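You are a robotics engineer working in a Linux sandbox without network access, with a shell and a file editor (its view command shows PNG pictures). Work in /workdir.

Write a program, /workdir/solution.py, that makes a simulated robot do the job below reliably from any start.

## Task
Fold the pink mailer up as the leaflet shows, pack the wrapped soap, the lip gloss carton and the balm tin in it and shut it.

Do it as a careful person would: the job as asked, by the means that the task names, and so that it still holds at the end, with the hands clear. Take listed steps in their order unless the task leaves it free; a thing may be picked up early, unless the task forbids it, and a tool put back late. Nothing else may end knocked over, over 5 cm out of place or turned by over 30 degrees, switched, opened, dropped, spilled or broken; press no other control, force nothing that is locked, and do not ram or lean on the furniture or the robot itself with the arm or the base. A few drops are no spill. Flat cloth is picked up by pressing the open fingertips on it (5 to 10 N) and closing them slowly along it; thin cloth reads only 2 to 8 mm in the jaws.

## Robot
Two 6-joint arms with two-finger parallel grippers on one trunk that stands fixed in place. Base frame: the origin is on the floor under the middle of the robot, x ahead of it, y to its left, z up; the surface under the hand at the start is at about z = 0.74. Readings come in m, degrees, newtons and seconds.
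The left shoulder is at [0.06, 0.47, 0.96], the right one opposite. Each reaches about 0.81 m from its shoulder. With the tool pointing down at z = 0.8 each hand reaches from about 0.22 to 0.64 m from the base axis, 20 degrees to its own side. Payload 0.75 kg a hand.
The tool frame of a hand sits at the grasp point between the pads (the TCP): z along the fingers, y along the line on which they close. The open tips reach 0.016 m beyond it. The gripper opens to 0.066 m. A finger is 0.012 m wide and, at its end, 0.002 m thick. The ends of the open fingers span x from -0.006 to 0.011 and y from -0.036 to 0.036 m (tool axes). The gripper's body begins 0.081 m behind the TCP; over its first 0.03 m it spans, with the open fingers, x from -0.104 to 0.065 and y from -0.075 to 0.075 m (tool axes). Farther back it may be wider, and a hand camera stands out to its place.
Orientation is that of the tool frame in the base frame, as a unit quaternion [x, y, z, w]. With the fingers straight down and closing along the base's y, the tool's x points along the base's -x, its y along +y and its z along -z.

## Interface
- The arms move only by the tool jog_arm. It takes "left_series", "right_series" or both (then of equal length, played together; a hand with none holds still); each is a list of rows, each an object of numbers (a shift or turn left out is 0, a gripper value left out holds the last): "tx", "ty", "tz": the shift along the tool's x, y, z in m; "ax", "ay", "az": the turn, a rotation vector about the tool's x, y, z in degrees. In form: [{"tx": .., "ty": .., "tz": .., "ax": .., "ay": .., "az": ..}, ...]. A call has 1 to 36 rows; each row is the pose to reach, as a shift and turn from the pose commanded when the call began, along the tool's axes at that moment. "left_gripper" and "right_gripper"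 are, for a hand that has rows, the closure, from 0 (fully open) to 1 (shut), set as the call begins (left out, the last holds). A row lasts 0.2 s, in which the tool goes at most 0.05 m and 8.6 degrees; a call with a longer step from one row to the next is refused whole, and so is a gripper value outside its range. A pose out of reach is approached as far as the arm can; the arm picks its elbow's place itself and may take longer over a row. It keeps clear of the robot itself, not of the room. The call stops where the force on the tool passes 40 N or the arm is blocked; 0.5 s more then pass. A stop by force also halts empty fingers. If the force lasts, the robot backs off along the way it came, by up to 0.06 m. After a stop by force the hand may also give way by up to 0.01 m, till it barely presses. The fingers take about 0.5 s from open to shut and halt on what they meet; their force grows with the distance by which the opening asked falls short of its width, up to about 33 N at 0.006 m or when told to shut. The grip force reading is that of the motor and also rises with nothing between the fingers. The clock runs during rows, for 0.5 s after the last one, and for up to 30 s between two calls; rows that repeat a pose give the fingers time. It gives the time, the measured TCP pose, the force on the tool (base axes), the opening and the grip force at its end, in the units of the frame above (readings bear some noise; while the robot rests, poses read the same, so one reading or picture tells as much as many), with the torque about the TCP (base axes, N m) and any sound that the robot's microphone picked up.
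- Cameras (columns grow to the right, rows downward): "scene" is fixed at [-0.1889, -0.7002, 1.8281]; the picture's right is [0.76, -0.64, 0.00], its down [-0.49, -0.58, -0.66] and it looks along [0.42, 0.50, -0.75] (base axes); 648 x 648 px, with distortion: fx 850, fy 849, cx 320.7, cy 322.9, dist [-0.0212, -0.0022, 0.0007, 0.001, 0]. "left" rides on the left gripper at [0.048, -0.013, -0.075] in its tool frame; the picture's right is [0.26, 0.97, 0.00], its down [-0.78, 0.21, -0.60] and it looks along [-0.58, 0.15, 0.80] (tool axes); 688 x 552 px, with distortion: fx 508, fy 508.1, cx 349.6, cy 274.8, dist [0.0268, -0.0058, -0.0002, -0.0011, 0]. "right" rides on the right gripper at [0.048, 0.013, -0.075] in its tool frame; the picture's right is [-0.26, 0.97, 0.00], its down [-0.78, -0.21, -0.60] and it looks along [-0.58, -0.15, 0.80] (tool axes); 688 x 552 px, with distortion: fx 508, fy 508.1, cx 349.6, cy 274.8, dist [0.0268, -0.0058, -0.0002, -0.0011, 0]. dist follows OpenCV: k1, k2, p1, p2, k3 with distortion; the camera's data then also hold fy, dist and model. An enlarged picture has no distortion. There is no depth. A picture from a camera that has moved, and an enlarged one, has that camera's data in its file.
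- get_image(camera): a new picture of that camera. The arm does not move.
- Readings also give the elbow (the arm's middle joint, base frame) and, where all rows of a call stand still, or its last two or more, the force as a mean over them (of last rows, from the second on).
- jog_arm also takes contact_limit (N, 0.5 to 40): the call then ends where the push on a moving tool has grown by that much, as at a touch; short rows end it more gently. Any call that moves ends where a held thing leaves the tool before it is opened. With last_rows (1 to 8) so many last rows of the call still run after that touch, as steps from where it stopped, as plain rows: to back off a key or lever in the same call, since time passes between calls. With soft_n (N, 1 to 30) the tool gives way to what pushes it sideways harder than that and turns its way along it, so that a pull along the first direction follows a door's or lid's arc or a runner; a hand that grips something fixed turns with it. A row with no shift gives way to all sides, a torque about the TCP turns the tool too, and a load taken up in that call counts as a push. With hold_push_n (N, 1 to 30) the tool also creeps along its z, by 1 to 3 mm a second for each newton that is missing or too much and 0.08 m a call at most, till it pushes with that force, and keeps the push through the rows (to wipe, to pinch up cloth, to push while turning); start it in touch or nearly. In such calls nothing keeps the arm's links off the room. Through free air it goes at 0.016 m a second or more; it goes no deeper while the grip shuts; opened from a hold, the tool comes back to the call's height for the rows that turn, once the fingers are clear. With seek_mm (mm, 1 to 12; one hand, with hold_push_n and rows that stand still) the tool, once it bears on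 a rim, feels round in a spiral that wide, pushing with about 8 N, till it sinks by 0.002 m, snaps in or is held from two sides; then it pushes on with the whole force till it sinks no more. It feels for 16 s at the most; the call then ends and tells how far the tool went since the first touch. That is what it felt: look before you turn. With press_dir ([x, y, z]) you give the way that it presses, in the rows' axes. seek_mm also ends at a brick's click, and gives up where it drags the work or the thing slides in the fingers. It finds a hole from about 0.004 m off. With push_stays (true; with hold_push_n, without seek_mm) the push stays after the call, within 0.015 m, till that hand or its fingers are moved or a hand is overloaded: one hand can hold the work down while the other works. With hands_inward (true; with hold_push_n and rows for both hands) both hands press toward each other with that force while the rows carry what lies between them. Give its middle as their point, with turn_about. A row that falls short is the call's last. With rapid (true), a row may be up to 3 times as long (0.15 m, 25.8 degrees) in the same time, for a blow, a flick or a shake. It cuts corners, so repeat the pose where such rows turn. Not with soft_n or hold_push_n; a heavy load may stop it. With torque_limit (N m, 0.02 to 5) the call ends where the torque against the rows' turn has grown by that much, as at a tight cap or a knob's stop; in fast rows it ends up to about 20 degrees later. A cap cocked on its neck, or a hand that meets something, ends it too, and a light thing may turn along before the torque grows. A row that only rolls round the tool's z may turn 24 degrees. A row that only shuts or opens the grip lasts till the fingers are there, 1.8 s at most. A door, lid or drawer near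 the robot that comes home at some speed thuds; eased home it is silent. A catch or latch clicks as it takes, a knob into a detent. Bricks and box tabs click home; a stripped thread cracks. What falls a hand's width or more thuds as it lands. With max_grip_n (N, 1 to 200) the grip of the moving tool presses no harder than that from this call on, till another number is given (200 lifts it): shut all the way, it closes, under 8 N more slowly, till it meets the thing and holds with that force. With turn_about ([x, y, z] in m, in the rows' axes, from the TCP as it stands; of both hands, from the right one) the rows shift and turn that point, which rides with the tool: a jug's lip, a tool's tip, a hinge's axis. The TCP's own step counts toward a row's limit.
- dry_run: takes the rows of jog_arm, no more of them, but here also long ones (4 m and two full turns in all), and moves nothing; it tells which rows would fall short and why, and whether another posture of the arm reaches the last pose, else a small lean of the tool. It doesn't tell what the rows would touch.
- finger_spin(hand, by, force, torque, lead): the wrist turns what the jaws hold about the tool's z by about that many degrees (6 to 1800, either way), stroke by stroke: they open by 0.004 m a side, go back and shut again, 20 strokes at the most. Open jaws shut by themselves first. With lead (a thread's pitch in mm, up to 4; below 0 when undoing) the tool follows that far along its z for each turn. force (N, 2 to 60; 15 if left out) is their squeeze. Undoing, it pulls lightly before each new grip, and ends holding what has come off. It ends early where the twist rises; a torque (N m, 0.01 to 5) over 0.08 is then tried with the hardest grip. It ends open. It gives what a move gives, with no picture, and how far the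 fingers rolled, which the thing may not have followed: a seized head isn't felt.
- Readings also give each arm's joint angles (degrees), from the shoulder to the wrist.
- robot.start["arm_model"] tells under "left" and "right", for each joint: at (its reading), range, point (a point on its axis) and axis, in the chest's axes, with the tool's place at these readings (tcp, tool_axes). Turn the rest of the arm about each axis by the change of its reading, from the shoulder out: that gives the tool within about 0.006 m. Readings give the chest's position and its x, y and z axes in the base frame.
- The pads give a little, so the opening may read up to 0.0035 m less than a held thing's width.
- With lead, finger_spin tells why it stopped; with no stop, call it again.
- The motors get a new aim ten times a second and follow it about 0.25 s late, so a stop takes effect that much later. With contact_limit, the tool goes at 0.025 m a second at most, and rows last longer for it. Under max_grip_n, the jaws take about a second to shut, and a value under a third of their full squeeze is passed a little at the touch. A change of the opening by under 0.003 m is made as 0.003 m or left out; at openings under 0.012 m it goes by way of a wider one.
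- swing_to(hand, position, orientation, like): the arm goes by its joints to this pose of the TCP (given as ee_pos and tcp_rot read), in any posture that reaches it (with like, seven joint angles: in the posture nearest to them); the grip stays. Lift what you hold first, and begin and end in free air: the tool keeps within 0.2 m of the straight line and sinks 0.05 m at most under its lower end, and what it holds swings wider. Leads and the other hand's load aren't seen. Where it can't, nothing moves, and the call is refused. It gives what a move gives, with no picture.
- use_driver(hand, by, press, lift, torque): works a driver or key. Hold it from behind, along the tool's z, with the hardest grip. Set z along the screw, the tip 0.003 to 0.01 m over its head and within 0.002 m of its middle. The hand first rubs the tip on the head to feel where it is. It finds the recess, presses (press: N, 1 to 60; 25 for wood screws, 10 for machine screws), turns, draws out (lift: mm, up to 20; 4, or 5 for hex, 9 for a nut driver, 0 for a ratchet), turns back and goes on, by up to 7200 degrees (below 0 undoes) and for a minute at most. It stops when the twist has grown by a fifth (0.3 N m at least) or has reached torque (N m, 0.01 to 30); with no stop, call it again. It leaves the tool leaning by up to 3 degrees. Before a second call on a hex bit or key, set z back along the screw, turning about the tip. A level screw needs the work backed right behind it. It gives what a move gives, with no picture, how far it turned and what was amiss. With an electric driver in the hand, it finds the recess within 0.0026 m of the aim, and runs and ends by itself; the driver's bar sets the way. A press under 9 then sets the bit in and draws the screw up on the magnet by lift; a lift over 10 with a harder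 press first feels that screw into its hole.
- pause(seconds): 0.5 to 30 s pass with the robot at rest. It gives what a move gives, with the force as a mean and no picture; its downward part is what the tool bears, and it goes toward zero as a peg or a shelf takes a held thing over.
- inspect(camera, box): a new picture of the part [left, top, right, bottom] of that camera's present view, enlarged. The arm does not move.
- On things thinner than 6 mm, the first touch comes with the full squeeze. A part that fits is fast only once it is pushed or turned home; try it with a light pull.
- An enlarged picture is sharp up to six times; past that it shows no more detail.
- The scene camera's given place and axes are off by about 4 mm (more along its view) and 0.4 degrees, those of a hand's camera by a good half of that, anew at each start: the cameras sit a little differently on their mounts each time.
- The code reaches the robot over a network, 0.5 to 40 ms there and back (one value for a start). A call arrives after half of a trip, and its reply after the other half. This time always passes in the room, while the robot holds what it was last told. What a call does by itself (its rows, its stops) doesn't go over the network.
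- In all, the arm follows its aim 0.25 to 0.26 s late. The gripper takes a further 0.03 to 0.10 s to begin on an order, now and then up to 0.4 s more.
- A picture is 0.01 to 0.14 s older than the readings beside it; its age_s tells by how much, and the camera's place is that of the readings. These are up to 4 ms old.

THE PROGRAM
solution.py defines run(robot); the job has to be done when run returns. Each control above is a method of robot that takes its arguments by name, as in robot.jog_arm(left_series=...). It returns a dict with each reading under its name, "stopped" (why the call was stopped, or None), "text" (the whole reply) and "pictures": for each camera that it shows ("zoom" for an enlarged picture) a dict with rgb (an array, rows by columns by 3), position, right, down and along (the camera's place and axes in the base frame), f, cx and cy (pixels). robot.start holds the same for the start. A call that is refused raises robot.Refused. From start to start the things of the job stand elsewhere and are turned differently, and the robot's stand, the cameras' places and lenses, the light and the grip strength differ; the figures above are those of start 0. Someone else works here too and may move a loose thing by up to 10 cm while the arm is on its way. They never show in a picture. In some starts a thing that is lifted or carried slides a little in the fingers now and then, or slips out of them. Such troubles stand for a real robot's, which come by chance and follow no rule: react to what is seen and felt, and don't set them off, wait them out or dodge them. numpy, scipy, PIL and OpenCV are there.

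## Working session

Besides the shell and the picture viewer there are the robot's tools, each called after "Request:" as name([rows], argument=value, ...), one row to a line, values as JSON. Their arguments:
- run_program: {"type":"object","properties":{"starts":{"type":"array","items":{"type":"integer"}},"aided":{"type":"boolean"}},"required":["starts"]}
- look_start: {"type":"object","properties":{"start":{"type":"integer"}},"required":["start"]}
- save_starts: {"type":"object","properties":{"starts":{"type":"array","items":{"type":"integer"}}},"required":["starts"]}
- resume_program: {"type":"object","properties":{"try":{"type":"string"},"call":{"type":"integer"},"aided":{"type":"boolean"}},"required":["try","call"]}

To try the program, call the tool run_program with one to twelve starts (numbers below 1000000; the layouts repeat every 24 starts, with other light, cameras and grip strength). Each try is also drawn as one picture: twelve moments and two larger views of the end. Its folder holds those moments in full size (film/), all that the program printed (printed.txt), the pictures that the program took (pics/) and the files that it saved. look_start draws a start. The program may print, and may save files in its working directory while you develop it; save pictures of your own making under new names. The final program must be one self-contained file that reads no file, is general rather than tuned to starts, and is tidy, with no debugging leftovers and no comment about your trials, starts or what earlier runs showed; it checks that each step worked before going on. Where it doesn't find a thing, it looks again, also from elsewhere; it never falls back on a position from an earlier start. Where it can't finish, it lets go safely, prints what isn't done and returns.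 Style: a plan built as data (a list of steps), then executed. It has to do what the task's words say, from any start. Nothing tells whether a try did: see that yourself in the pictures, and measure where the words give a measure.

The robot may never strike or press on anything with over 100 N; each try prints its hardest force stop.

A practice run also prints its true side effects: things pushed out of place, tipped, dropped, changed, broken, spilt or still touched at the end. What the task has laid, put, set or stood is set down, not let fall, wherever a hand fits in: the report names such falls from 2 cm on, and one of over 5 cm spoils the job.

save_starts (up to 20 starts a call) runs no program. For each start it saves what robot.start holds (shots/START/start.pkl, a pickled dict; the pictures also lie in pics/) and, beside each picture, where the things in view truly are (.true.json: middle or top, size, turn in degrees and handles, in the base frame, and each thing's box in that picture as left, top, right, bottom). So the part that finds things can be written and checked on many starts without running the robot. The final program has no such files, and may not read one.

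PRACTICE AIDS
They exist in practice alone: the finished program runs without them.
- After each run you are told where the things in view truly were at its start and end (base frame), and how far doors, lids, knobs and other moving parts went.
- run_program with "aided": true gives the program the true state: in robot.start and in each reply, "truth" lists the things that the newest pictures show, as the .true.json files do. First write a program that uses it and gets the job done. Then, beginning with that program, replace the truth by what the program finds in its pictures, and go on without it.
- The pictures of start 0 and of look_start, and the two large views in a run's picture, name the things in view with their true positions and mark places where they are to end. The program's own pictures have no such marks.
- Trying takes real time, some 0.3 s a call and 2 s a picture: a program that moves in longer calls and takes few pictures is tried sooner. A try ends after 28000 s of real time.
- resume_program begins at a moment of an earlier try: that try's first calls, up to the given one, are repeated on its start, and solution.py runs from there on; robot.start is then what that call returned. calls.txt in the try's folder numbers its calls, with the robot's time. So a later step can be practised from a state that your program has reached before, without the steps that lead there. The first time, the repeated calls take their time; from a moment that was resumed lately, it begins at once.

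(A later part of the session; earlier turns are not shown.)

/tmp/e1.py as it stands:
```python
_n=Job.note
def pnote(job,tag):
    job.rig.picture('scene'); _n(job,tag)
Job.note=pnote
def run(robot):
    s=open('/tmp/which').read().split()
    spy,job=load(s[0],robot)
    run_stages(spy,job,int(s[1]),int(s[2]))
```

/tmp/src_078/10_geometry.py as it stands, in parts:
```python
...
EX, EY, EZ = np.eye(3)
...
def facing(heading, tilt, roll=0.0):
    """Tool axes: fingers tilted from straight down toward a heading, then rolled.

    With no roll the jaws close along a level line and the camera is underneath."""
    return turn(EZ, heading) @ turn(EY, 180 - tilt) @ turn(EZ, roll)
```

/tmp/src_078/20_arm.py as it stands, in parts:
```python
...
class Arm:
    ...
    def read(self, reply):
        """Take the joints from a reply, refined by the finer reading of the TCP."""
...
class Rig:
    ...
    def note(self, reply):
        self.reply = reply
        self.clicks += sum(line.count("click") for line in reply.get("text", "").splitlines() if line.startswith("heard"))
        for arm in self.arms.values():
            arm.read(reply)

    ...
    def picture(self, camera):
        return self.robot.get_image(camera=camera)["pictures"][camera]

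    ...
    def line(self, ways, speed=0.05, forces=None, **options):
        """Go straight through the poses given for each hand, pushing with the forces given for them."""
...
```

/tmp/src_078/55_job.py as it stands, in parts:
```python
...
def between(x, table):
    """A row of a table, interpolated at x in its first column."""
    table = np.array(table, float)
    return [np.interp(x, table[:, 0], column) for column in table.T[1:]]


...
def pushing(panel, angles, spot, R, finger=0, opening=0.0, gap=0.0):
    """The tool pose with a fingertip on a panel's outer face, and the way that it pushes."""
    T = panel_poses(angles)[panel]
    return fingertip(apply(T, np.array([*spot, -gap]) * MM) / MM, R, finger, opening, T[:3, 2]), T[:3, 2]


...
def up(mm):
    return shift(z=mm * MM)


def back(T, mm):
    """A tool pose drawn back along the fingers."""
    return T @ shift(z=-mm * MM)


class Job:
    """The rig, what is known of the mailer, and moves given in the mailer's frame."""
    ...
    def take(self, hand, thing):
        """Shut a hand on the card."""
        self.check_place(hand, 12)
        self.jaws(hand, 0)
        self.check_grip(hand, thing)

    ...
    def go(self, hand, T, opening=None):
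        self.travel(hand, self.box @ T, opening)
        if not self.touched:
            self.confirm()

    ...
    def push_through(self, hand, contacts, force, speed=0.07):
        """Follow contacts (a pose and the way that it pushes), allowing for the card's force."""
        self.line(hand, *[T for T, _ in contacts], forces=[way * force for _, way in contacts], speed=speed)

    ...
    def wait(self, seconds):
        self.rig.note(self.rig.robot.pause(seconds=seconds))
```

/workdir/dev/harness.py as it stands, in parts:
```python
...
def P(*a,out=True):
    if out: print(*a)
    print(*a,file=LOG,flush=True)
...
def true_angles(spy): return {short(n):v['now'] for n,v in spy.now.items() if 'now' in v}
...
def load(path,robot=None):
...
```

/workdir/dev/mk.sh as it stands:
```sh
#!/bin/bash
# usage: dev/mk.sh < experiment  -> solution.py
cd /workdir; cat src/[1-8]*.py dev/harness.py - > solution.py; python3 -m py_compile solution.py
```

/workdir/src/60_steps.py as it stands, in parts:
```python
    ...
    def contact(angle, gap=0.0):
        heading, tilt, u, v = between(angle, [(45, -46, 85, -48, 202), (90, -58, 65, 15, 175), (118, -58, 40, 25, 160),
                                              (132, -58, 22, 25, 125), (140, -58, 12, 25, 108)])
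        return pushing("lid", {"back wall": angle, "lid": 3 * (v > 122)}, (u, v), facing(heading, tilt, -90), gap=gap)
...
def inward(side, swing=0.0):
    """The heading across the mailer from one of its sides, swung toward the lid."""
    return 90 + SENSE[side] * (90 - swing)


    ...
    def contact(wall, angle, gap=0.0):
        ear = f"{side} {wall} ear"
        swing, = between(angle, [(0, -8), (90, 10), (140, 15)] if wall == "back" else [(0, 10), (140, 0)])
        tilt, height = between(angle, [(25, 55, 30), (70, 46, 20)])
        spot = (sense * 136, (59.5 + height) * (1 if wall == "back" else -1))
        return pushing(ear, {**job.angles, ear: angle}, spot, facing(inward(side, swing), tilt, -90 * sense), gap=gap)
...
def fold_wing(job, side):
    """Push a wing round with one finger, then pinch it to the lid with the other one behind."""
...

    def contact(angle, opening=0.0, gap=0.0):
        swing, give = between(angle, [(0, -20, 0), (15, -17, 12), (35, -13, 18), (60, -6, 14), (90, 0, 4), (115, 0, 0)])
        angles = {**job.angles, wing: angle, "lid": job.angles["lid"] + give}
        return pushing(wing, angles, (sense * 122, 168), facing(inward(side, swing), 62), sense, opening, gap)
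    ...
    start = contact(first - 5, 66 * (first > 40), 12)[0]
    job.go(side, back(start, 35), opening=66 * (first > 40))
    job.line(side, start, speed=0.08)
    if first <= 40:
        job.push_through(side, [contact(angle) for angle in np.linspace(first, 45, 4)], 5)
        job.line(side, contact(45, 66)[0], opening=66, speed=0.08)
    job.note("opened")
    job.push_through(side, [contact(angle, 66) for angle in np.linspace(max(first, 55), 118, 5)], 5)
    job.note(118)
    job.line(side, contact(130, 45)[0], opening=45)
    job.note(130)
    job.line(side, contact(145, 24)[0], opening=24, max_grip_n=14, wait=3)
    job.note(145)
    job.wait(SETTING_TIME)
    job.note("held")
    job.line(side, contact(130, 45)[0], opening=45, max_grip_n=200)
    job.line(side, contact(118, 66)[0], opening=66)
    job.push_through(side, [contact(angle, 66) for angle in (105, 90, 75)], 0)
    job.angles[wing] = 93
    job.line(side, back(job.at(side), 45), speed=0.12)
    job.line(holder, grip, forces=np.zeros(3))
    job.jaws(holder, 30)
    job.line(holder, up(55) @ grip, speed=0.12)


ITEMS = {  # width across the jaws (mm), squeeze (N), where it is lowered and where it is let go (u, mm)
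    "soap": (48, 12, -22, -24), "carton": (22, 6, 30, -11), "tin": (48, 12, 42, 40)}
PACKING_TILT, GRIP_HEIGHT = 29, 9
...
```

Request:
resume_program(try="078_start8", call=267, aided=true)

```text
start 8: the program ran to its end; ended at 964 s after 178 calls; force stops 0; side effects: none; picture: runs/080_start8/film.png
truly, at the start (base frame, m): pink mailer middle [0.32, 0.16, 0.741], turned -73.0 degrees; wrapped soap middle [0.311, -0.167, 0.755], turned 88.0 degrees; pink mailer inside top [0.323, 0.161, 0.743], turned -73.0 degrees; lip gloss carton middle [0.396, -0.169, 0.755], turned 88.0 degrees; balm tin middle [0.476, -0.171, 0.754], turned 88.0 degrees; project board middle [0.396, -0.169, 0.743], turned 88.0 degrees; pink mailer right outer wall middle [0.357, 0.041, 0.741], turned to -0.0 degrees (shut 90.0, open 0.0); pink mailer back wall middle [0.406, 0.187, 0.741], turned to -0.0 degrees (shut 90.0, open 0.0); pink mailer front wall middle [0.233, 0.133, 0.741], turned to 0.0 degrees (shut 90.0, open 0.0); pink mailer right back ear middle [0.439, 0.075, 0.741], turned to 0.0 degrees (shut 90.0, open 0.0); pink mailer right wall top middle [0.367, 0.007, 0.741], turned to 0.0 degrees (shut 90.0, open 0.0); pink mailer right front ear middle [0.269, 0.023, 0.741], turned to -0.0 degrees (shut 90.0, open 0.0); pink mailer right inner wall middle [0.377, -0.025, 0.741], turned to 0.0 degrees (shut 90.0, open 0.0); pink mailer left outer wall middle [0.283, 0.279, 0.741], turned to -0.0 degrees (shut 90.0, open 0.0); pink mailer lid middle [0.491, 0.213, 0.741], turned to -0.0 degrees (shut 90.0, open 0.0); pink mailer left back ear middle [0.37, 0.297, 0.741], turned to 0.0 degrees (shut 90.0, open 0.0)
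truly, at the end (base frame, m): pink mailer middle [0.363, 0.1, 0.741], turned -91.0 degrees; wrapped soap middle [0.311, -0.167, 0.755], turned 88.0 degrees; pink mailer inside top [0.367, 0.1, 0.743], turned -91.0 degrees; pink mailer left lid wing middle [0.42, 0.198, 0.865], turned to 43.2 degrees (shut 90.0, open 0.0); pink mailer left wall top middle [0.365, 0.19, 0.805], turned to 80.3 degrees (shut 90.0, open 0.0); pink mailer left outer wall middle [0.365, 0.194, 0.773], turned to 89.6 degrees (shut 90.0, open 0.0); pink mailer left inner wall middle [0.365, 0.187, 0.775], turned to 98.9 degrees (shut 90.0, open 0.0); pink mailer left back ear middle [0.397, 0.19, 0.771], turned to 89.5 degrees (shut 90.0, open 0.0); project board middle [0.396, -0.169, 0.743], turned 88.0 degrees; pillow mist middle [0.386, -0.72, 0.786], turned -90.0 degrees; pink mailer tuck flap middle [0.452, 0.099, 0.944], turned to 0.4 degrees (shut 90.0, open 0.0); pink mailer lid middle [0.434, 0.099, 0.861], turned to -13.1 degrees (shut 90.0, open 0.0); pink mailer front wall middle [0.304, 0.101, 0.773], turned to 89.9 degrees (shut 90.0, open 0.0); pink mailer back wall middle [0.422, 0.099, 0.773], turned to 90.8 degrees (shut 90.0, open 0.0)
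truly, parts that move: pink mailer right outer wall turns from 90 (shut) to 0 (open) degrees: -0 at the start, -0 to 89.7 on the way, 89.6 at the end; pink mailer back wall turns from 90 (shut) to 0 (open) degrees: -0 at the start, -0 to 91.2 on the way, 90.8 at the end; pink mailer front wall turns from 90 (shut) to 0 (open) degrees: 0 at the start, 0 to 91.2 on the way, 89.9 at the end; pink mailer right back ear turns from 90 (shut) to 0 (open) degrees: 0 at the start, 0 to 0 on the way, 0 at the end; pink mailer right wall top turns from 90 (shut) to 0 (open) degrees: 0 at the start, 0 to 79.7 on the way, 79.7 at the end; pink mailer right front ear turns from 90 (shut) to 0 (open) degrees: -0 at the start, -0 to -0 on the way, -0 at the end; pink mailer right inner wall turns from 90 (shut) to 0 (open) degrees: 0 at the start, 0 to 99.6 on the way, 99.5 at the end; pink mailer left outer wall turns from 90 (shut) to 0 (open) degrees: -0 at the start, -0 to 89.7 on the way, 89.6 at the end
 at(364,109,-90) err(2,-1,-0.2) rock 0/0 fw=79/90 liw=90/99 llwi=44/43 lwto=90/80
#366 opened l:m[-1 -1 -0] op66 r:m[-0 -0 -0] op2 box(1,-1,-0,z1,t0) 
#368 118 l:m[ 3 -2  2] op66 r:m[-0 -0 -0] op2 box(1,-1,-0,z0,t0) llwi=54
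#370 130 l:m[ 2 -1  2] op45 r:m[-0 -0 -0] op2 box(1,-1,-0,z1,t0) llwi=47
#372 145 l:m[ 2 -1  0] op23 r:m[-0 -0 -0] op2 box(2,-1,-0,z1,t0) l=-8 llwi=33
#374 held l:m[ 2 -2 -1] op23 r:m[-0 -1 -0] op2 box(2,-1,-0,z1,t0) 
#384 LOOK 0.82 1s at(363,109,-90) err(2,-1,0.4) rock 0/0 fw=80/90 liw=90/99 llwi=44/43 lwto=90/80
#385 fold_wing done l:m[-0 -1  0] op66 r:m[ 0 -1  1] op30 box(2,-1,0,z0,t0) l=-13 llwi=43
Trouble: fold wing did not come out right.
#386 TROUBLE fold wing did not come out right l:m[-0 -1  0] op66 r:m[ 0 -1  1] op30 box(2,-1,0,z0,t0) 
#387 LOOK 0.88 1s at(364,108,-90) err(2,-2,0.4) rock 0/0 liw=90/99 llwi=44/43 lwto=90/80
#395 opened l:m[-1 -2 -1] op66 r:m[-1 -1  1] op2 box(2,-2,0,z1,t0) 
#397 118 l:m[ 2 -1  1] op66 r:m[-1 -1  1] op2 box(2,-2,0,z0,t0) llwi=53
#399 130 l:m[ 2 -1  1] op45 r:m[-1 -1  1] op2 box(2,-2,0,z1,t0) llwi=46
#401 145 l:m[1 0 1] op23 r:m[-1 -1  1] op2 box(2,-2,0,z1,t0) l=-9 llwi=32
#403 held l:m[ 2 -1 -1] op23 r:m[-1 -1  1] op2 box(2,-2,0,z1,t0) 
#413 LOOK 0.89 1s at(364,108,-90) err(2,-2,0.1) rock 0/0 liw=90/99 llwi=44/43 lwto=90/80
#414 fold_wing done l:m[-1 -1 -1] op66 r:m[ 0 -1  1] op30 box(2,-2,0,z0,t0) l=-13 llwi=43
Trouble: fold wing did not come out right.
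#415 TROUBLE fold wing did not come out right l:m[-1 -1 -1] op66 r:m[ 0 -1  1] op30 box(2,-2,0,z0,t0) 
#416 LOOK 0.88 1s at(364,108,-90) err(2,-2,0.2) rock 0/0 liw=90/99 llwi=44/43 lwto=90/80
#424 opened l:m[ 0 -1  2] op66 r:m[-0 -1  1] op2 box(2,-2,0,z1,t0) 
#426 118 l:m[ 4 -2  2] op66 r:m[-0 -1  1] op2 box(2,-2,0,z0,t0) llwi=54
#428 130 l:m[ 3 -1  2] op45 r:m[-0 -1  1] op2 box(2,-2,0,z1,t0) llwi=47
#430 145 l:m[ 2 -0  1] op22 r:m[ 0 -1  1] op2 box(2,-2,0,z1,t0) l=-8 llwi=32
#432 held l:m[ 2 -1 -0] op23 r:m[-0 -1  1] op2 box(2,-2,0,z1,t0) 
#442 LOOK 0.89 1s at(364,108,-90) err(2,-2,0.1) rock 0/0 liw=90/99 llwi=44/43 lwto=90/80
#443 fold_wing done l:m[ 0 -2 -0] op66 r:m[ 0 -1  1] op30 box(2,-2,0,z0,t0) l=-13 llwi=43
Trouble: fold wing did not come out right.
#444 TROUBLE fold wing did not come out right l:m[ 0 -2 -0] op66 r:m[ 0 -1  1] op30 box(2,-2,0,z0,t0) 
GAVE UP 7 fold the lid's left wing 444 it failed again and again
soap [268. -47.  15.] 179 0
#445 end ([0.363, 0.1, 0.741], -91.0, 0) bw=91 fw=90 l=-13 lbe=90 liw=99 llwi=43 low=90 lwto=80
```

```bash
cd /workdir; head -22 runs/080_start8/log.txt | cut -c1-200; ls runs/080_start8/pics | head -40 | tr '\n' ' '; sed -n 268,300p runs/080_start8/calls.txt | cut -c1-150
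```

```text
#277 opened l:m[ 3 -6 -0] op66 r:m[-2 -1  1] op2 box(1,-2,-0,z1,t0) bw=91 fw=90 lbe=90 liw=99 llwi=24 low=90 lwto=80 riw=100 row=90 rwto=80
#279 118 l:m[ 3 -1  1] op66 r:m[-2 -1  1] op2 box(1,-2,-0,z1,t0) 
#281 130 l:m[ 3 -1  2] op45 r:m[-2 -1  1] op2 box(1,-2,-0,z1,t0) 
#283 145 l:m[ 2 -1  3] op25 r:m[-2 -1  1] op2 box(1,-2,-0,z1,t0) 
#285 held l:m[ 3 -1  4] op25 r:m[-1 -1  1] op2 box(1,-2,-0,z1,t0) 
#295 LOOK 0.88 1s at(356,113,-89) err(2,-2,0.1) rock 0/0 liw=90/99 llwi=26/24 lwto=90/80
#296 fold_wing done l:m[-1  2  3] op66 r:m[-0 -1  1] op30 box(1,-2,-0,z0,t0) 
#297 TROUBLE fold wing did not come out right l:m[-1  2  3] op66 r:m[-0 -1  1] op30 box(1,-2,-0,z0,t0) 
#298 LOOK 0.91 1s at(357,113,-89) err(2,-3,0.1) rock 0/0 liw=90/99 llwi=26/24 lwto=90/80
#308 opened l:m[ 2 -8 -4] op65 r:m[ 3  6 -2] op3 box(14,7,-8,z1,t0) bw=86 l=-9
#310 118 l:m[-2 -2 -4] op65 r:m[ 6 11 -2] op4 box(21,12,-12,z0,t0) bw=84 l=-26 llwi=60
#312 130 l:m[ 0 -1 -2] op45 r:m[ 6 11 -2] op4 box(20,11,-12,z0,t0) bw=86 l=-22 llwi=77
#314 145 l:m[ 1 -2 -1] op24 r:m[ 5 10 -2] op4 box(19,10,-11,z1,t0) l=-18 llwi=92
#316 held l:m[ 1 -2  0] op23 r:m[ 5  8 -2] op3 box(17,9,-10,z1,t0) l=-20 llwi=94
#326 LOOK 0.80 4s at(373,109,-90) err(2,-15,-0.3) rock 0/0 bw=100/89 fw=66/90 l=-29/-17 liw=90/99 llwi=44/43 lwto=90/80
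#327 fold_wing done l:m[-0  1  2] op66 r:m[-0 -0  1] op30 box(1,-15,0,z0,t0) bw=89 l=-17 llwi=43
#328 TROUBLE fold wing did not come out right l:m[-0  1  2] op66 r:m[-0 -0  1] op30 box(1,-15,0,z0,t0) 
#329 LOOK 0.80 1s at(365,108,-90) err(1,-8,-0.2) rock 0/0 bw=95/89 fw=70/90 l=-23/-17 liw=90/99 llwi=44/43 lwto=90/80
#337 opened l:m[-0 -1  1] op66 r:m[-0 -1 -1] op2 box(1,-3,0,z1,t0) 
#339 118 l:m[ 2 -2  2] op66 r:m[-0 -1 -1] op2 box(1,-3,0,z1,t0) 
#341 130 l:m[ 2 -0  2] op45 r:m[-0 -1 -1] op2 box(1,-3,0,z1,t0) 
#343 145 l:m[ 2 -0  1] op23 r:m[-0 -2 -1] op2 box(1,-3,0,z1,t0) l=-10 llwi=33
314_zoom.json 314_zoom.png 316_zoom.json 316_zoom.png 324_scene.json 324_scene.png 326_scene.json 326_scene.png 328_scene.json 328_scene.png 330_scene.json 330_scene.png 332_scene.json 332_scene.png 342_zoom.json 342_zoom.png 343_scene.json 343_scene.png 344_scene.json 344_scene.png 345_zoom.json 345_zoom.png 347_zoom.json 347_zoom.png 355_scene.json 355_scene.png 357_scene.json 357_scene.png 359_scene.json 359_scene.png 361_scene.json 361_scene.png 363_scene.json 363_scene.png 373_zoom.json 373_zoom.png 374_scene.json 374_scene.png 375_scene.json 375_scene.png 268 653.9 s jog_arm
269 654.0 s inspect
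270 656.0 s jog_arm
271 657.6 s jog_arm
272 658.4 s jog_arm
273 663.6 s jog_arm
274 664.7 s jog_arm
275 666.5 s jog_arm
276 667.6 s jog_arm
277 667.7 s get_image
278 669.9 s jog_arm
279 669.9 s get_image
280 671.0 s jog_arm
281 671.0 s get_image
282 672.4 s jog_arm
283 672.4 s get_image
284 682.0 s pause
285 682.0 s get_image
286 683.0 s jog_arm
287 683.7 s jog_arm
288 685.3 s jog_arm
289 686.4 s jog_arm
290 687.2 s jog_arm
291 688.7 s jog_arm
292 690.1 s jog_arm
293 695.0 s jog_arm
294 700.9 s jog_arm
295 700.9 s inspect
296 701.7 s get_image
297 701.7 s get_image
298 701.8 s inspect
299 708.3 s jog_arm
300 708.4 s inspect
```

```bash
cd /workdir; python3 - <<'EOF'
s=open('src/60_steps.py').read()
a=s.index('    def contact(angle, opening=0.0, gap=0.0):\n        swing, give'); b=s.index('    job.note(118)')
s=s[:a]+'''    def contact(angle, opening=66, gap=0.0):
        swing, give = between(angle, [(0, -20, 8), (15, -17, 12), (35, -13, 18), (60, -6, 14), (90, 0, 4), (115, 0, 0)])
        angles = {**job.angles, wing: angle, "lid": job.angles["lid"] + give * (not gap)}
        return pushing(wing, angles, (sense * 120, 168), facing(inward(side, swing), 62), sense, opening, gap)
    first = job.angles[wing]
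    opening = 66 * (first > 20)
    job.go(holder, up(55) @ grip, opening=40)
    job.line(holder, grip)
    job.take(holder, "front wall")
    job.line(holder, grip, forces=-12 * EZ)
    job.go(side, back(contact(first, opening, 14)[0], 35), opening=opening)
    job.line(side, contact(first, opening, 14)[0], speed=0.08)
    job.line(side, contact(first + 10)[0], opening=66)
    job.note("opened")
    job.push_through(side, [contact(angle) for angle in np.linspace(first + 15, 118, 8)], 5)
'''+s[b:]
s=s.replace("contact(118, 66)[0]","contact(118)[0]").replace("[contact(angle, 66) for angle in (105, 90, 75)]","[contact(angle) for angle in (105, 90, 75)]")
open('src/60_steps.py','w').write(s)
EOF
sed -i 's/    run_stages(spy,job,int/    global ATTEMPTS; ATTEMPTS=2\n    run_stages(spy,job,int/' /tmp/e1.py; dev/mk.sh < /tmp/e1.py
```

```text
(no output)
```

Request:
resume_program(try="078_start8", call=267, aided=true)

```text
start 8: the program ran to its end; ended at 753 s after 57 calls; force stops 0; side effects: none; picture: runs/081_start8/film.png
truly, at the start (base frame, m): pink mailer middle [0.32, 0.16, 0.741], turned -73.0 degrees; wrapped soap middle [0.311, -0.167, 0.755], turned 88.0 degrees; pink mailer inside top [0.323, 0.161, 0.743], turned -73.0 degrees; lip gloss carton middle [0.396, -0.169, 0.755], turned 88.0 degrees; balm tin middle [0.476, -0.171, 0.754], turned 88.0 degrees; project board middle [0.396, -0.169, 0.743], turned 88.0 degrees; pink mailer right outer wall middle [0.357, 0.041, 0.741], turned to -0.0 degrees (shut 90.0, open 0.0); pink mailer back wall middle [0.406, 0.187, 0.741], turned to -0.0 degrees (shut 90.0, open 0.0); pink mailer front wall middle [0.233, 0.133, 0.741], turned to 0.0 degrees (shut 90.0, open 0.0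); pink mailer right back ear middle [0.439, 0.075, 0.741], turned to 0.0 degrees (shut 90.0, open 0.0); pink mailer right wall top middle [0.367, 0.007, 0.741], turned to 0.0 degrees (shut 90.0, open 0.0); pink mailer right front ear middle [0.269, 0.023, 0.741], turned to -0.0 degrees (shut 90.0, open 0.0); pink mailer right inner wall middle [0.377, -0.025, 0.741], turned to 0.0 degrees (shut 90.0, open 0.0); pink mailer left outer wall middle [0.283, 0.279, 0.741], turned to -0.0 degrees (shut 90.0, open 0.0); pink mailer lid middle [0.491, 0.213, 0.741], turned to -0.0 degrees (shut 90.0, open 0.0); pink mailer left back ear middle [0.37, 0.297, 0.741], turned to 0.0 degrees (shut 90.0, open 0.0)
truly, at the end (base frame, m): pink mailer middle [0.356, 0.105, 0.741], turned -90.0 degrees; wrapped soap middle [0.311, -0.167, 0.755], turned 88.0 degrees; pink mailer inside top [0.36, 0.105, 0.743], turned -90.0 degrees; pink mailer left lid wing middle [0.394, 0.188, 0.863], turned to 87.1 degrees (shut 90.0, open 0.0); pink mailer left wall top middle [0.356, 0.195, 0.805], turned to 80.2 degrees (shut 90.0, open 0.0); pink mailer left outer wall middle [0.356, 0.198, 0.773], turned to 89.6 degrees (shut 90.0, open 0.0); pink mailer left inner wall middle [0.356, 0.191, 0.775], turned to 99.1 degrees (shut 90.0, open 0.0); pink mailer left back ear middle [0.389, 0.195, 0.772], turned to 89.5 degrees (shut 90.0, open 0.0); project board middle [0.396, -0.169, 0.743], turned 88.0 degrees; pillow mist middle [0.386, -0.72, 0.786], turned -90.0 degrees; pink mailer tuck flap middle [0.419, 0.105, 0.947], turned to 0.4 degrees (shut 90.0, open 0.0); pink mailer lid middle [0.417, 0.105, 0.862], turned to -0.8 degrees (shut 90.0, open 0.0); pink mailer front wall middle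 [0.298, 0.104, 0.773], turned to 90.1 degrees (shut 90.0, open 0.0); pink mailer back wall middle [0.416, 0.105, 0.773], turned to 89.5 degrees (shut 90.0, open 0.0)
truly, parts that move: pink mailer right outer wall turns from 90 (shut) to 0 (open) degrees: -0 at the start, -0 to 89.7 on the way, 89.6 at the end; pink mailer back wall turns from 90 (shut) to 0 (open) degrees: -0 at the start, -0 to 91 on the way, 89.5 at the end; pink mailer front wall turns from 90 (shut) to 0 (open) degrees: 0 at the start, 0 to 90.5 on the way, 90.1 at the end; pink mailer right back ear turns from 90 (shut) to 0 (open) degrees: 0 at the start, 0 to 0 on the way, 0 at the end; pink mailer right wall top turns from 90 (shut) to 0 (open) degrees: 0 at the start, 0 to 79.7 on the way, 79.7 at the end; pink mailer right front ear turns from 90 (shut) to 0 (open) degrees: -0 at the start, -0 to -0 on the way, -0 at the end; pink mailer right inner wall turns from 90 (shut) to 0 (open) degrees: 0 at the start, 0 to 99.6 on the way, 99.6 at the end; pink mailer left outer wall turns from 90 (shut) to 0 (open) degrees: -0 at the start, -0 to 89.6 on the way, 89.6 at the end
#276 opened l:m[-1  0 -0] op66 r:m[-2 -1  1] op2 box(1,-2,-0,z1,t0) bw=90 fw=90 l=3 lbe=90 liw=99 llwi=9 low=90 lwto=80 riw=100 row=90 rwto=80
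#278 118 l:m[ 2 -1  0] op66 r:m[-2 -1  1] op2 box(1,-2,-0,z0,t0) l=-1 llwi=117
#280 130 l:m[ 2 -1  1] op45 r:m[-2 -1  1] op2 box(1,-2,-0,z0,t0) l=-3 llwi=127
#282 145 l:m[1 0 2] op24 r:m[-2 -1  1] op2 box(1,-2,-0,z1,t0) l=1 llwi=146
#284 held l:m[ 2 -1  3] op24 r:m[-2 -1  1] op2 box(1,-2,-0,z1,t1) 
#294 LOOK 0.94 1s at(357,113,-89) err(2,-3,0.1) rock 0/0 liw=90/99 llwi=88/87 lwto=90/80
#295 fold_wing done l:m[-0  1  2] op66 r:m[ 0 -0  1] op30 box(1,-3,-0,z0,t0) llwi=87
#304 opened l:m[-1 -1 -1] op2 r:m[1 3 1] op65 box(2,-3,-0,z1,t0) l=5 rlwi=7
#306 118 l:m[-1 -1 -1] op2 r:m[ 0 -1  1] op66 box(2,-3,-0,z1,t0) l=-2 rlwi=120
#308 130 l:m[-1 -1 -1] op2 r:m[-0 -2  0] op45 box(1,-3,-0,z0,t0) rlwi=129
#310 145 l:m[-1 -1 -1] op2 r:m[-1  1  2] op22 box(1,-3,-0,z1,t0) l=0 rlwi=150
#312 held l:m[-1 -1 -1] op2 r:m[-2  1  2] op23 box(1,-3,-0,z1,t0) 
#322 LOOK 0.93 1s at(358,112,-89) err(1,-4,-0.0) rock 0/0 liw=90/99 lwto=90/80
#323 fold_wing done l:m[-1 -1  0] op30 r:m[-0  0 -0] op66 box(1,-4,-0,z0,t0) 
soap [271. -46.  15.] 178 0
#324 end ([0.356, 0.105, 0.741], -90.0, 0) bw=90 fw=90 lbe=90 liw=99 llwi=87 low=90 lwto=80
```

```bash
cd /workdir; cat > /tmp/e2.py <<'EOF'
def run(robot):
    spy,job=load('078_start8/ck_7.pkl',robot)
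    _l=Job.line
    def line(job,hand,*poses,**k):
        f=k.pop('forces',None)
        for i,p in enumerate(poses):
            _l(job,hand,p,forces=None if f is None else [np.broadcast_to(f,(len(poses),3))[i]],**k)
            if hand==SIDE: job.rig.picture('left'); job.rig.picture('scene'); P(spy.n,k.get('opening'),round(job.rig.arms[hand].opening*1000),{n:v for n,v in true_angles(spy).items() if n in('l','llwi','rlwi')})
    Job.line=line
    SIDE='left'
    fold_wing(job,'left')
    for k in range(4):
        job.wait(30); job.rig.picture('scene'); P(true_angles(spy).get('llwi'))
EOF
dev/mk.sh < /tmp/e2.py
```

```text
(no output)
```

Request:
resume_program(try="078_start8", call=267, aided=true)

```text
start 8: the program ran to its end; ended at 817 s after 71 calls; force stops 0; side effects: none; picture: runs/082_start8/film.png
truly, at the start (base frame, m): pink mailer middle [0.32, 0.16, 0.741], turned -73.0 degrees; wrapped soap middle [0.311, -0.167, 0.755], turned 88.0 degrees; pink mailer inside top [0.323, 0.161, 0.743], turned -73.0 degrees; lip gloss carton middle [0.396, -0.169, 0.755], turned 88.0 degrees; balm tin middle [0.476, -0.171, 0.754], turned 88.0 degrees; project board middle [0.396, -0.169, 0.743], turned 88.0 degrees; pink mailer right outer wall middle [0.357, 0.041, 0.741], turned to -0.0 degrees (shut 90.0, open 0.0); pink mailer back wall middle [0.406, 0.187, 0.741], turned to -0.0 degrees (shut 90.0, open 0.0); pink mailer front wall middle [0.233, 0.133, 0.741], turned to 0.0 degrees (shut 90.0, open 0.0); pink mailer right back ear middle [0.439, 0.075, 0.741], turned to 0.0 degrees (shut 90.0, open 0.0); pink mailer right wall top middle [0.367, 0.007, 0.741], turned to 0.0 degrees (shut 90.0, open 0.0); pink mailer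 right front ear middle [0.269, 0.023, 0.741], turned to -0.0 degrees (shut 90.0, open 0.0); pink mailer right inner wall middle [0.377, -0.025, 0.741], turned to 0.0 degrees (shut 90.0, open 0.0); pink mailer left outer wall middle [0.283, 0.279, 0.741], turned to -0.0 degrees (shut 90.0, open 0.0); pink mailer lid middle [0.491, 0.213, 0.741], turned to -0.0 degrees (shut 90.0, open 0.0); pink mailer left back ear middle [0.37, 0.297, 0.741], turned to 0.0 degrees (shut 90.0, open 0.0)
truly, at the end (base frame, m): pink mailer middle [0.356, 0.104, 0.741], turned -90.0 degrees; wrapped soap middle [0.311, -0.167, 0.755], turned 88.0 degrees; pink mailer inside top [0.36, 0.104, 0.743], turned -90.0 degrees; lip gloss carton middle [0.396, -0.169, 0.755], turned 88.0 degrees; balm tin middle [0.476, -0.171, 0.754], turned 88.0 degrees; pink mailer left lid wing middle [0.393, 0.188, 0.863], turned to 87.1 degrees (shut 90.0, open 0.0); pink mailer front wall middle [0.297, 0.104, 0.773], turned to 89.9 degrees (shut 90.0, open 0.0); pink mailer right wall top middle [0.357, 0.014, 0.805], turned to 79.6 degrees (shut 90.0, open 0.0); pink mailer left wall top middle [0.356, 0.195, 0.805], turned to 80.1 degrees (shut 90.0, open 0.0); pink mailer right front ear middle [0.324, 0.014, 0.772], turned to 89.5 degrees (shut 90.0, open 0.0); pink mailer lid middle [0.416, 0.105, 0.862], turned to -0.9 degrees (shut 90.0, open 0.0); pink mailer right inner wall middle [0.357, 0.018, 0.775], turned to 99.6 degrees (shut 90.0, open 0.0); pink mailer left back ear middle [0.388, 0.195, 0.772], turned to 89.5 degrees (shut 90.0, open 0.0); pink mailer right outer wall middle [0.357, 0.011, 0.773], turned to 89.6 degrees (shut 90.0, open 0.0); pink mailer left outer wall middle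 [0.355, 0.198, 0.773], turned to 89.6 degrees (shut 90.0, open 0.0); pink mailer left inner wall middle [0.356, 0.191, 0.775], turned to 99.1 degrees (shut 90.0, open 0.0)
truly, parts that move: pink mailer right outer wall turns from 90 (shut) to 0 (open) degrees: -0 at the start, -0 to 89.7 on the way, 89.6 at the end; pink mailer back wall turns from 90 (shut) to 0 (open) degrees: -0 at the start, -0 to 91.2 on the way, 89.8 at the end; pink mailer front wall turns from 90 (shut) to 0 (open) degrees: 0 at the start, 0 to 90.7 on the way, 89.9 at the end; pink mailer right back ear turns from 90 (shut) to 0 (open) degrees: 0 at the start, 0 to 89.5 on the way, 89.5 at the end; pink mailer right wall top turns from 90 (shut) to 0 (open) degrees: 0 at the start, 0 to 79.6 on the way, 79.6 at the end; pink mailer right front ear turns from 90 (shut) to 0 (open) degrees: -0 at the start, -0 to 89.5 on the way, 89.5 at the end; pink mailer right inner wall turns from 90 (shut) to 0 (open) degrees: 0 at the start, 0 to 99.6 on the way, 99.6 at the end; pink mailer left outer wall turns from 90 (shut) to 0 (open) degrees: -0 at the start, -0 to 89.6 on the way, 89.6 at the end
275 None 0 {'llwi': -5.0}
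278 66 66 {'llwi': 8.4}
#278 opened l:m[-1  0  1] op66 r:m[-2 -1  1] op2 box(1,-2,1,z1,t1) bw=90 fw=90 lbe=90 liw=99 llwi=8 low=90 lwto=80 rfe=90 riw=100 row=90 rwto=80
281 None 66 {'llwi': 17.3}
284 None 65 {'llwi': 31.0}
287 None 66 {'llwi': 48.4}
290 None 66 {'llwi': 62.4, 'l': 4.5}
293 None 66 {'llwi': 74.3, 'l': 3.3}
296 None 66 {'llwi': 88.2, 'l': 1.8}
299 None 66 {'llwi': 102.7, 'l': 0.1}
302 None 66 {'llwi': 117.3, 'l': -1.2}
#302 118 l:m[ 1 -0  1] op66 r:m[-1 -1  0] op2 box(1,-2,-0,z0,t0) llwi=117
305 45 45 {'llwi': 126.8, 'l': -2.6}
#305 130 l:m[ 1 -0  1] op45 r:m[-1 -1  0] op2 box(1,-2,-0,z0,t0) llwi=127
308 24 24 {'llwi': 146.6, 'l': 0.6}
#308 145 l:m[1 1 2] op24 r:m[-1 -1  0] op2 box(1,-2,-0,z1,t0) l=1 llwi=147
#309 held l:m[1 0 3] op24 r:m[-1 -2  0] op2 box(2,-2,-0,z1,t1) 
312 45 45 {'llwi': 129.4, 'l': -0.9}
315 66 66 {'llwi': 117.7, 'l': -0.9}
318 None 66 {'llwi': 102.3, 'l': -0.9}
321 None 66 {'llwi': 87.7, 'l': -0.9}
324 None 66 {'llwi': 87.1, 'l': -0.9}
327 None 66 {'llwi': 87.1}
87.1
87.1
87.1
87.1
```

```bash
cd /workdir; for d in runs/07[78]_start*; do echo -n "${d#runs/}: "; sed -n '/CK 7/,$p' $d/log.txt | grep -v LOOK | grep -E "[lr]lwi=" | sed -E 's/^#([0-9]+) ([a-z_]+).*box\([^)]*\)/\2/' | sed -E 's/ (bw|fw|l|tuf|liw|riw|lwto|rwto|low|row|lbe|rbe|lfe|rfe)=-?[0-9]+//g' | cut -c1-50| tr '\n' '|'; echo; done
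```

```text
077_start0: fold_wing llwi=91|turn_mailer rlwi=94|#444 end ([0.357, 0.099, 0.741], -27.0, 0) llwi=89|
077_start1: fold_wing llwi=92|fold_wing llwi=90|turn_mailer rlwi=93|#438 end ([0.361, 0.094, 0.741], -28.0, 0) llwi=90|
077_start2: fold_wing llwi=94|close rlwi=92|#399 end ([0.381, 0.097, 0.741], -27.0, 0) llwi=93|
077_start4: fold_wing llwi=92|turn_mailer rlwi=93|#420 end ([0.367, 0.093, 0.741], -28.0, 0) llwi=91|
077_start5: fold_wing llwi=92|fold_wing llwi=89|turn_mailer rlwi=96|#439 end ([0.352, 0.097, 0.741], -28.0, 0) llwi=89|
077_start6: fold_wing llwi=94|fold_wing llwi=91|turn_mailer rlwi=95|#515 end ([0.371, 0.095, 0.741], -28.0, 0) llwi=91|
078_start10: fold_wing llwi=93|fold_wing rlwi=91|#446 end ([0.352, 0.099, 0.741], -27.0, 0) llwi=93|
078_start11: fold_wing llwi=93|fold_wing llwi=89|turn_mailer rlwi=95|#452 end ([0.379, 0.105, 0.741], -27.0, 0) llwi=89|
078_start12: 
078_start13: fold_wing llwi=91|fold_wing llwi=86|turn_mailer rlwi=95|in llwi=89|#462 end ([0.343, 0.1, 0.741], -28.0, 0) llwi=89|
078_start14: fold_wing llwi=93|fold_wing llwi=87|turn_mailer rlwi=96|#436 end ([0.364, 0.098, 0.741], -27.0, 0) llwi=89|
078_start15: fold_wing llwi=92|fold_wing llwi=88|turn_mailer rlwi=94|#437 end ([0.366, 0.111, 0.741], -28.0, 0) llwi=89|
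078_start16: fold_wing llwi=92|fold_wing llwi=88|turn_mailer rlwi=94|#439 end ([0.376, 0.106, 0.741], -27.0, 0) llwi=89|
078_start17: fold_wing llwi=92|fold_wing llwi=88|turn_mailer rlwi=93|#428 end ([0.348, 0.104, 0.741], -28.0, 0) llwi=89|
078_start18: fold_wing llwi=93|fold_wing llwi=88|turn_mailer rlwi=95|#447 end ([0.37, 0.103, 0.741], -26.0, 0) llwi=89|
078_start7: fold_wing llwi=96|fold_wing llwi=92 rlwi=72|#465 end ([0.286, -0.017, 0.741], -41.0, 0) llwi=9|
078_start8: fold_wing llwi=73|turn_mailer rlwi=93|#467 end ([0.322, 0.042, 0.741], -25.0, 0) llwi=72|
078_start9: fold_wing llwi=91|fold_wing llwi=88|turn_mailer rlwi=94|#425 end ([0.37, 0.098, 0.741], -27.0, 0) llwi=88 |
```

```bash
cd /workdir; python3 - <<'EOF'
s=open('src/60_steps.py').read()
s=s.replace('''    job.line(side, contact(130, 45)[0], opening=45)
    job.note(130)
    job.line(side, contact(145, 24)[0], opening=24, max_grip_n=14, wait=3)
    job.note(145)
''','''    job.line(side, contact(135, 40)[0], opening=40)
    job.line(side, contact(160, 16)[0], opening=16, max_grip_n=14, wait=3)
    job.note(160)
''').replace('''    job.note("held")
    job.line(side, contact(130, 45)[0], opening=45, max_grip_n=200)''','''    job.line(side, contact(135, 40)[0], opening=40, max_grip_n=200)''').replace("job.angles[wing] = 93","job.angles[wing] = 95").replace('"carton": (22, 6, 30, -11)','"carton": (22, 6, 30, -5)')
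open('src/60_steps.py','w').write(s)
EOF
grep -h -E "^STOP|TROUBLE" runs/07[678]_start*/log.txt | sed -E 's/^(STOP|#)[ ]?[0-9]+ //; s/ l:m.*//; s/[0-9]+/N/g' | sort | uniq -c | sort -rn; grep -h NOTE runs/07[678]_start*/log.txt | sed -E 's/^NOTE [0-9]+ //; s/[0-9]+/N/g' | cut -c1-160 | sort | uniq -c | sort -rn | head -20; grep -H -B1 -A1 "held thing" runs/07[678]_start*/log.txt | cut -c1-170 | head -60
```

```text
     42 stopped in row N (left hand): the held thing left the tool; the commanded pose is now the 
     30 stopped in row N (right hand): the held thing left the tool; the commanded pose is now the
      8 TROUBLE the carton is no longer where it was
      5 TROUBLE the left hand was stopped on its way
      5 TROUBLE the left hand has no hold of the tuck flap
      3 TROUBLE something is in the right hand's way
      3 TROUBLE shut lid did not come out right
      2 TROUBLE lift flap did not come out right
      1 TROUBLE the tin is no longer where it was
      1 TROUBLE the mailer was moved
      1 TROUBLE fold ears did not come out right
     36 ['heard: click, click']
      5 ["left hand out of reach, approached as far as the arm can: row N (row N: the arm would meet the robot's body; short by N.N m and N.N degrees)"]
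      2 ['the left forearm leant on something, up to N N']
runs/076_start3/log.txt-#197 100 l:m[-3  3 -0] op2 r:m[ 2 -3 -5] op66 box(-2,3,1,z1,t0) riw=30 row=90 rwto=76
runs/076_start3/log.txt:STOP 200 stopped in row 3 (right hand): the held thing left the tool; the commanded pose is now the
runs/076_start3/log.txt:STOP 204 stopped in row 2 (right hand): the held thing left the tool; the commanded pose is now the
runs/076_start3/log.txt-#209 comb l:m[-2  3 -0] op2 r:m[-3  1  7] op16 box(-1,3,1,z1,t0) bw=86 riw=64 rwto=98
--
runs/076_start3/log.txt-#225 4 l:m[-1  3 -0] op2 r:m[-1 -1  1] op14 box(1,3,-0,z0,t0) rbe=89 rfe=90
runs/076_start3/log.txt:STOP 228 stopped in row 3 (right hand): the held thing left the tool; the commanded pose is now the
runs/076_start3/log.txt-#234 comb l:m[-1  3 -0] op2 r:m[-1  1  3] op12 box(-0,3,1,z1,t0) 
--
runs/076_start3/log.txt-#259 100 l:m[-3 -1 -4] op66 r:m[ 1 -0 -0] op2 box(1,-2,-1,z0,t0) liw=11 low=90 lwto=92
runs/076_start3/log.txt:STOP 262 stopped in row 3 (left hand): the held thing left the tool; the commanded pose is now the 
runs/076_start3/log.txt:STOP 266 stopped in row 3 (left hand): the held thing left the tool; the commanded pose is now the 
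runs/076_start3/log.txt-#271 comb l:m[ 5 -2  1] op18 r:m[ 0 -0 -0] op2 box(0,-2,0,z1,t0) liw=64 lwto=97
--
runs/076_start3/log.txt-#410 crease_tuck done l:m[0 0 2] op30 r:m[-2 -2  1] op55 box(-2,-2,-0,z0,t0) l=1 tuf=59
runs/076_start3/log.txt:STOP 417 stopped in row 3 (left hand): the held thing left the tool; the commanded pose is now the 
runs/076_start3/log.txt-#424 in l:m[-0 -0 -1] op32 r:m[-2 -2  2] op55 box(-2,-1,-0,z0,t0) l=77 tuf=112
--
runs/077_start0/log.txt-#222 100 l:m[-2  2 -0] op2 r:m[ 2 -3 -6] op66 box(-0,2,1,z0,t0) riw=38 row=90 rwto=70
runs/077_start0/log.txt:STOP 225 stopped in row 3 (right hand): the held thing left the tool; the commanded pose is now the
runs/077_start0/log.txt-#231 comb l:m[-2  3 -0] op2 r:m[-3  3  6] op16 box(-0,3,2,z1,t0) bw=85 riw=68 rwto=95
--
runs/077_start0/log.txt-#266 100 l:m[-2 -0 -4] op66 r:m[-0 -1 -0] op2 box(2,-2,0,z0,t0) liw=11 low=90 lwto=91
runs/077_start0/log.txt:STOP 269 stopped in row 3 (left hand): the held thing left the tool; the commanded pose is now the 
runs/077_start0/log.txt:STOP 273 stopped in row 3 (left hand): the held thing left the tool; the commanded pose is now the 
runs/077_start0/log.txt-#278 comb l:m[ 5 -3  0] op18 r:m[-1 -1 -0] op2 box(0,-2,1,z1,t1) liw=64 lwto=97
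--
runs/077_start0/log.txt-#419 crease_tuck done l:m[1 0 1] op30 r:m[-0 -0  0] op66 box(-0,-1,0,z0,t0) l=1 tuf=60
runs/077_start0/log.txt:STOP 426 stopped in row 3 (left hand): the held thing left the tool; the commanded pose is now the 
runs/077_start0/log.txt-#433 in l:m[-1 -1 -2] op32 r:m[ 0 -2  1] op66 box(-1,1,0,z0,t0) l=75 tuf=110
--
runs/077_start1/log.txt-#224 100 l:m[-3  3 -1] op2 r:m[ 4 -3 -7] op66 box(-4,3,0,z0,t0) riw=44 row=90 rwto=68
runs/077_start1/log.txt:STOP 229 stopped in row 2 (right hand): the held thing left the tool; the commanded pose is now the
runs/077_start1/log.txt-#233 comb l:m[-1  2 -1] op2 r:m[-3 -0  5] op14 box(-2,3,0,z1,t0) bw=85 riw=82 rwto=84
--
runs/077_start1/log.txt-#268 100 l:m[-4 -2 -4] op66 r:m[-1 -1  2] op2 box(2,-1,-0,z0,t0) liw=11 low=90 lwto=92
runs/077_start1/log.txt:STOP 271 stopped in row 3 (left hand): the held thing left the tool; the commanded pose is now the 
runs/077_start1/log.txt-#277 comb l:m[ 6 -3  0] op18 r:m[-1 -1  2] op2 box(1,-1,-0,z1,t0) lfe=90 liw=65 lwto=96
--
runs/077_start1/log.txt-#413 crease_tuck done l:m[0 1 0] op30 r:m[ 0 -1  1] op66 box(-0,1,1,z0,t0) tuf=61
runs/077_start1/log.txt:STOP 420 stopped in row 4 (left hand): the held thing left the tool; the commanded pose is now the 
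runs/077_start1/log.txt-#427 in l:m[-1 -0 -2] op32 r:m[ 0 -2  2] op66 box(-1,4,-0,z0,t0) l=72 tuf=112
--
runs/077_start2/log.txt-#196 100 l:m[-4  2 -1] op2 r:m[ 1 -2 -2] op66 box(-6,1,0,z0,t0) rbe=91 riw=37 row=89 rwto=68
runs/077_start2/log.txt:STOP 199 stopped in row 3 (right hand): the held thing left the tool; the commanded pose is now the
runs/077_start2/log.txt:STOP 204 stopped in row 2 (right hand): the held thing left the tool; the commanded pose is now the
runs/077_start2/log.txt-#208 comb l:m[-2  3 -1] op2 r:m[-4  1  6] op12 box(-4,2,0,z1,t0) bw=83 riw=100 rwto=73
--
runs/077_start2/log.txt-#235 100 l:m[-4 -2 -4] op66 r:m[ 3 -1 -0] op2 box(0,-4,0,z0,t0) liw=11 low=90 lwto=91
runs/077_start2/log.txt:STOP 238 stopped in row 3 (left hand): the held thing left the tool; the commanded pose is now the 
runs/077_start2/log.txt:STOP 242 stopped in row 3 (left hand): the held thing left the tool; the commanded pose is now the 
runs/077_start2/log.txt-#247 comb l:m[ 5 -3  2] op18 r:m[ 3 -3 -0] op2 box(1,-5,0,z1,t0) liw=64 lwto=98
--
runs/077_start4/log.txt-#203 100 l:m[-3  3 -1] op2 r:m[ 3 -2 -5] op66 box(-3,2,0,z1,t0) riw=58 row=90 rwto=54
runs/077_start4/log.txt:STOP 206 stopped in row 3 (right hand): the held thing left the tool; the commanded pose is now the
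runs/077_start4/log.txt:STOP 210 stopped in row 2 (right hand): the held thing left the tool; the commanded pose is now the
runs/077_start4/log.txt-#215 comb l:m[-2  3 -1] op2 r:m[-2  1  5] op10 box(-2,3,0,z1,t0) riw=106 rwto=70
--
runs/077_start4/log.txt-#252 100 l:m[-4 -2 -4] op66 r:m[ 0 -1 -0] op2 box(-1,-3,-1,z0,t0) liw=11 low=90 lwto=90
runs/077_start4/log.txt:STOP 255 stopped in row 3 (left hand): the held thing left the tool; the commanded pose is now the 
```

```bash
cd /workdir; grep -H -E "TROUBLE|leant" runs/07[678]_start*/log.txt | grep -v -E "start(7|8|12)/" | cut -c1-190; sed -n '/CK 10/,$p' runs/078_start9/log.txt | cut -c1-150 | head -30
```

```text
runs/076_start3/log.txt:#352 TROUBLE the carton is no longer where it was l:m[-1 -0 -3] op40 r:m[ 0 -0 -0] op66 box(-2,-1,-0,z0,t0) 
runs/076_start3/log.txt:#359 TROUBLE the carton is no longer where it was l:m[-1 -0 -3] op40 r:m[ 0 -1 -1] op66 box(-2,-1,-0,z0,t0) 
runs/076_start3/log.txt:NOTE 405 ['the left forearm leant on something, up to 7 N']
runs/076_start3/log.txt:NOTE 406 ['the left forearm leant on something, up to 7 N']
runs/077_start0/log.txt:#383 TROUBLE the tin is no longer where it was l:m[-1  1  2] op40 r:m[0 1 1] op66 box(-1,-1,0,z0,t0) 
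runs/077_start4/log.txt:#133 TROUBLE the mailer was moved l:m[1 3 0] op40 r:m[-1  1  1] op0 box(1,-9,-3,z0,t0) 
runs/077_start5/log.txt:#72 TROUBLE lift flap did not come out right l:m[ 1  2 -0] op66 r:m[ 1 -3  1] op66 box(-1,-0,1,z1,t0) 
runs/077_start6/log.txt:#403 TROUBLE something is in the right hand's way l:m[-0  0 -1] op66 r:m[ 4  1 10] op66 box(-1,0,-0,z0,t0) 
runs/077_start6/log.txt:#417 TROUBLE something is in the right hand's way l:m[-0  1 -1] op66 r:m[ 5  2 11] op65 box(-1,0,-0,z0,t0) 
runs/078_start10/log.txt:#444 TROUBLE shut lid did not come out right l:m[-0 -1 -0] op66 r:m[ 0 -1  2] op66 box(-2,2,0,z0,t0) 
runs/078_start11/log.txt:#158 TROUBLE fold ears did not come out right l:m[-1  1 -0] op0 r:m[ 0 -0 -0] op0 box(2,0,1,z1,t0) 
runs/078_start9/log.txt:#302 TROUBLE something is in the right hand's way l:m[1 2 5] op26 r:m[-4  2 17] op40 box(2,-2,0,z0,t0) 
runs/078_start9/log.txt:#376 TROUBLE the carton is no longer where it was l:m[ 0 -0  3] op40 r:m[-0  0  0] op66 box(0,-1,-0,z0,t0) 
runs/078_start9/log.txt:#385 TROUBLE the carton is no longer where it was l:m[ 0 -1  4] op40 r:m[ 0 -0  1] op66 box(0,-1,-0,z0,t0) 
runs/078_start9/log.txt:#394 TROUBLE the carton is no longer where it was l:m[ 0 -0  4] op40 r:m[-1 -0 -0] op66 box(0,-1,-0,z0,t0) 
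runs/078_start9/log.txt:#403 TROUBLE the carton is no longer where it was l:m[ 0 -1  4] op40 r:m[-0  0  0] op66 box(0,-1,-0,z0,t0) 
runs/078_start9/log.txt:#412 TROUBLE the carton is no longer where it was l:m[ 0 -1  4] op40 r:m[-0 -0  0] op66 box(0,-1,-0,z0,t0) 
runs/078_start9/log.txt:#421 TROUBLE the carton is no longer where it was l:m[ 0 -1  5] op40 r:m[-0 -1  0] op66 box(0,-1,-0,z0,t0) 
CK 10 371
#372 found carton [  86.5  374.4 -324.3   54. ] l:m[ 0 -0  3] op40 r:m[0 1 0] op66 box(0,-1,-0,z0,t0) 
#374 close carton 0.72 374 -323 52 l:m[ 0 -0  3] op40 r:m[-0 -0 -0] op66 box(0,-1,-0,z0,t0) 
#376 close carton 0.46 373 -323 50 l:m[ 0 -0  3] op40 r:m[-0  0  0] op66 box(0,-1,-0,z0,t0) 
#376 TROUBLE the carton is no longer where it was l:m[ 0 -0  3] op40 r:m[-0  0  0] op66 box(0,-1,-0,z0,t0) 
#380 LOOK 0.94 1s at(367,96,-27) err(0,-1,-0.4) rock 0/0 liw=90/99 lwto=90/80
#381 found carton [  86.7  374.4 -324.3   54. ] l:m[ 0 -0  4] op40 r:m[1 1 0] op66 box(0,-1,-0,z0,t0) 
#383 close carton 0.72 373 -323 52 l:m[ 0 -1  4] op40 r:m[-0 -0 -1] op66 box(0,-1,-0,z0,t0) 
#385 close carton 0.47 374 -323 50 l:m[ 0 -1  4] op40 r:m[ 0 -0  1] op66 box(0,-1,-0,z0,t0) 
#385 TROUBLE the carton is no longer where it was l:m[ 0 -1  4] op40 r:m[ 0 -0  1] op66 box(0,-1,-0,z0,t0) 
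#389 LOOK 0.94 1s at(367,97,-27) err(0,-1,-0.4) rock 0/0 liw=90/99 lwto=90/80
#390 found carton [  86.7  374.4 -324.3   54. ] l:m[ 0 -0  4] op40 r:m[ 1  0 -0] op66 box(0,-1,-0,z0,t0) 
#392 close carton 0.72 373 -323 52 l:m[ 0 -0  4] op40 r:m[-0 -1 -1] op66 box(0,-1,-0,z0,t0) 
#394 close carton 0.47 373 -323 52 l:m[ 0 -0  4] op40 r:m[-1 -0 -0] op66 box(0,-1,-0,z0,t0) 
#394 TROUBLE the carton is no longer where it was l:m[ 0 -0  4] op40 r:m[-1 -0 -0] op66 box(0,-1,-0,z0,t0) 
#398 LOOK 0.93 0s at(367,97,-27) err(0,-1,-0.4) rock 0/0 liw=90/99 lwto=90/80
#399 found carton [  86.7  374.4 -324.3   54. ] l:m[ 0 -1  4] op40 r:m[ 0  1 -1] op66 box(0,-1,-0,z0,t0) 
#401 close carton 0.71 373 -324 52 l:m[ 0 -1  4] op40 r:m[0 0 0] op66 box(0,-1,-0,z0,t0) 
#403 close carton 0.47 373 -324 52 l:m[ 0 -1  4] op40 r:m[-0  0  0] op66 box(0,-1,-0,z0,t0) 
#403 TROUBLE the carton is no longer where it was l:m[ 0 -1  4] op40 r:m[-0  0  0] op66 box(0,-1,-0,z0,t0) 
#407 LOOK 0.92 1s at(367,97,-27) err(0,-1,-0.5) rock 0/0 liw=90/99 lwto=90/80
#408 found carton [  86.7  374.4 -324.3   54. ] l:m[ 0 -1  4] op40 r:m[-0  0 -1] op66 box(0,-1,-0,z0,t0) 
#410 close carton 0.71 373 -323 52 l:m[ 0 -1  4] op40 r:m[ 1 -1 -0] op66 box(0,-1,-0,z0,t0) 
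#412 close carton 0.47 374 -323 50 l:m[ 0 -1  4] op40 r:m[-0 -0  0] op66 box(0,-1,-0,z0,t0) 
#412 TROUBLE the carton is no longer where it was l:m[ 0 -1  4] op40 r:m[-0 -0  0] op66 box(0,-1,-0,z0,t0) 
#416 LOOK 0.93 1s at(367,97,-27) err(0,-1,-0.5) rock 0/0 liw=90/99 lwto=90/80
#417 found carton [  86.6  374.4 -324.3   54. ] l:m[ 0 -1  4] op40 r:m[ 0  0 -1] op66 box(0,-1,-0,z0,t0) 
#419 close carton 0.71 373 -324 52 l:m[ 0 -1  5] op40 r:m[ 0 -0 -0] op66 box(0,-1,-0,z0,t0) 
#421 close carton 0.50 376 -321 50 l:m[ 0 -1  5] op40 r:m[-0 -1  0] op66 box(0,-1,-0,z0,t0) 
#421 TROUBLE the carton is no longer where it was l:m[ 0 -1  5] op40 r:m[-0 -1  0] op66 box(0,-1,-0,z0,t0) 
```

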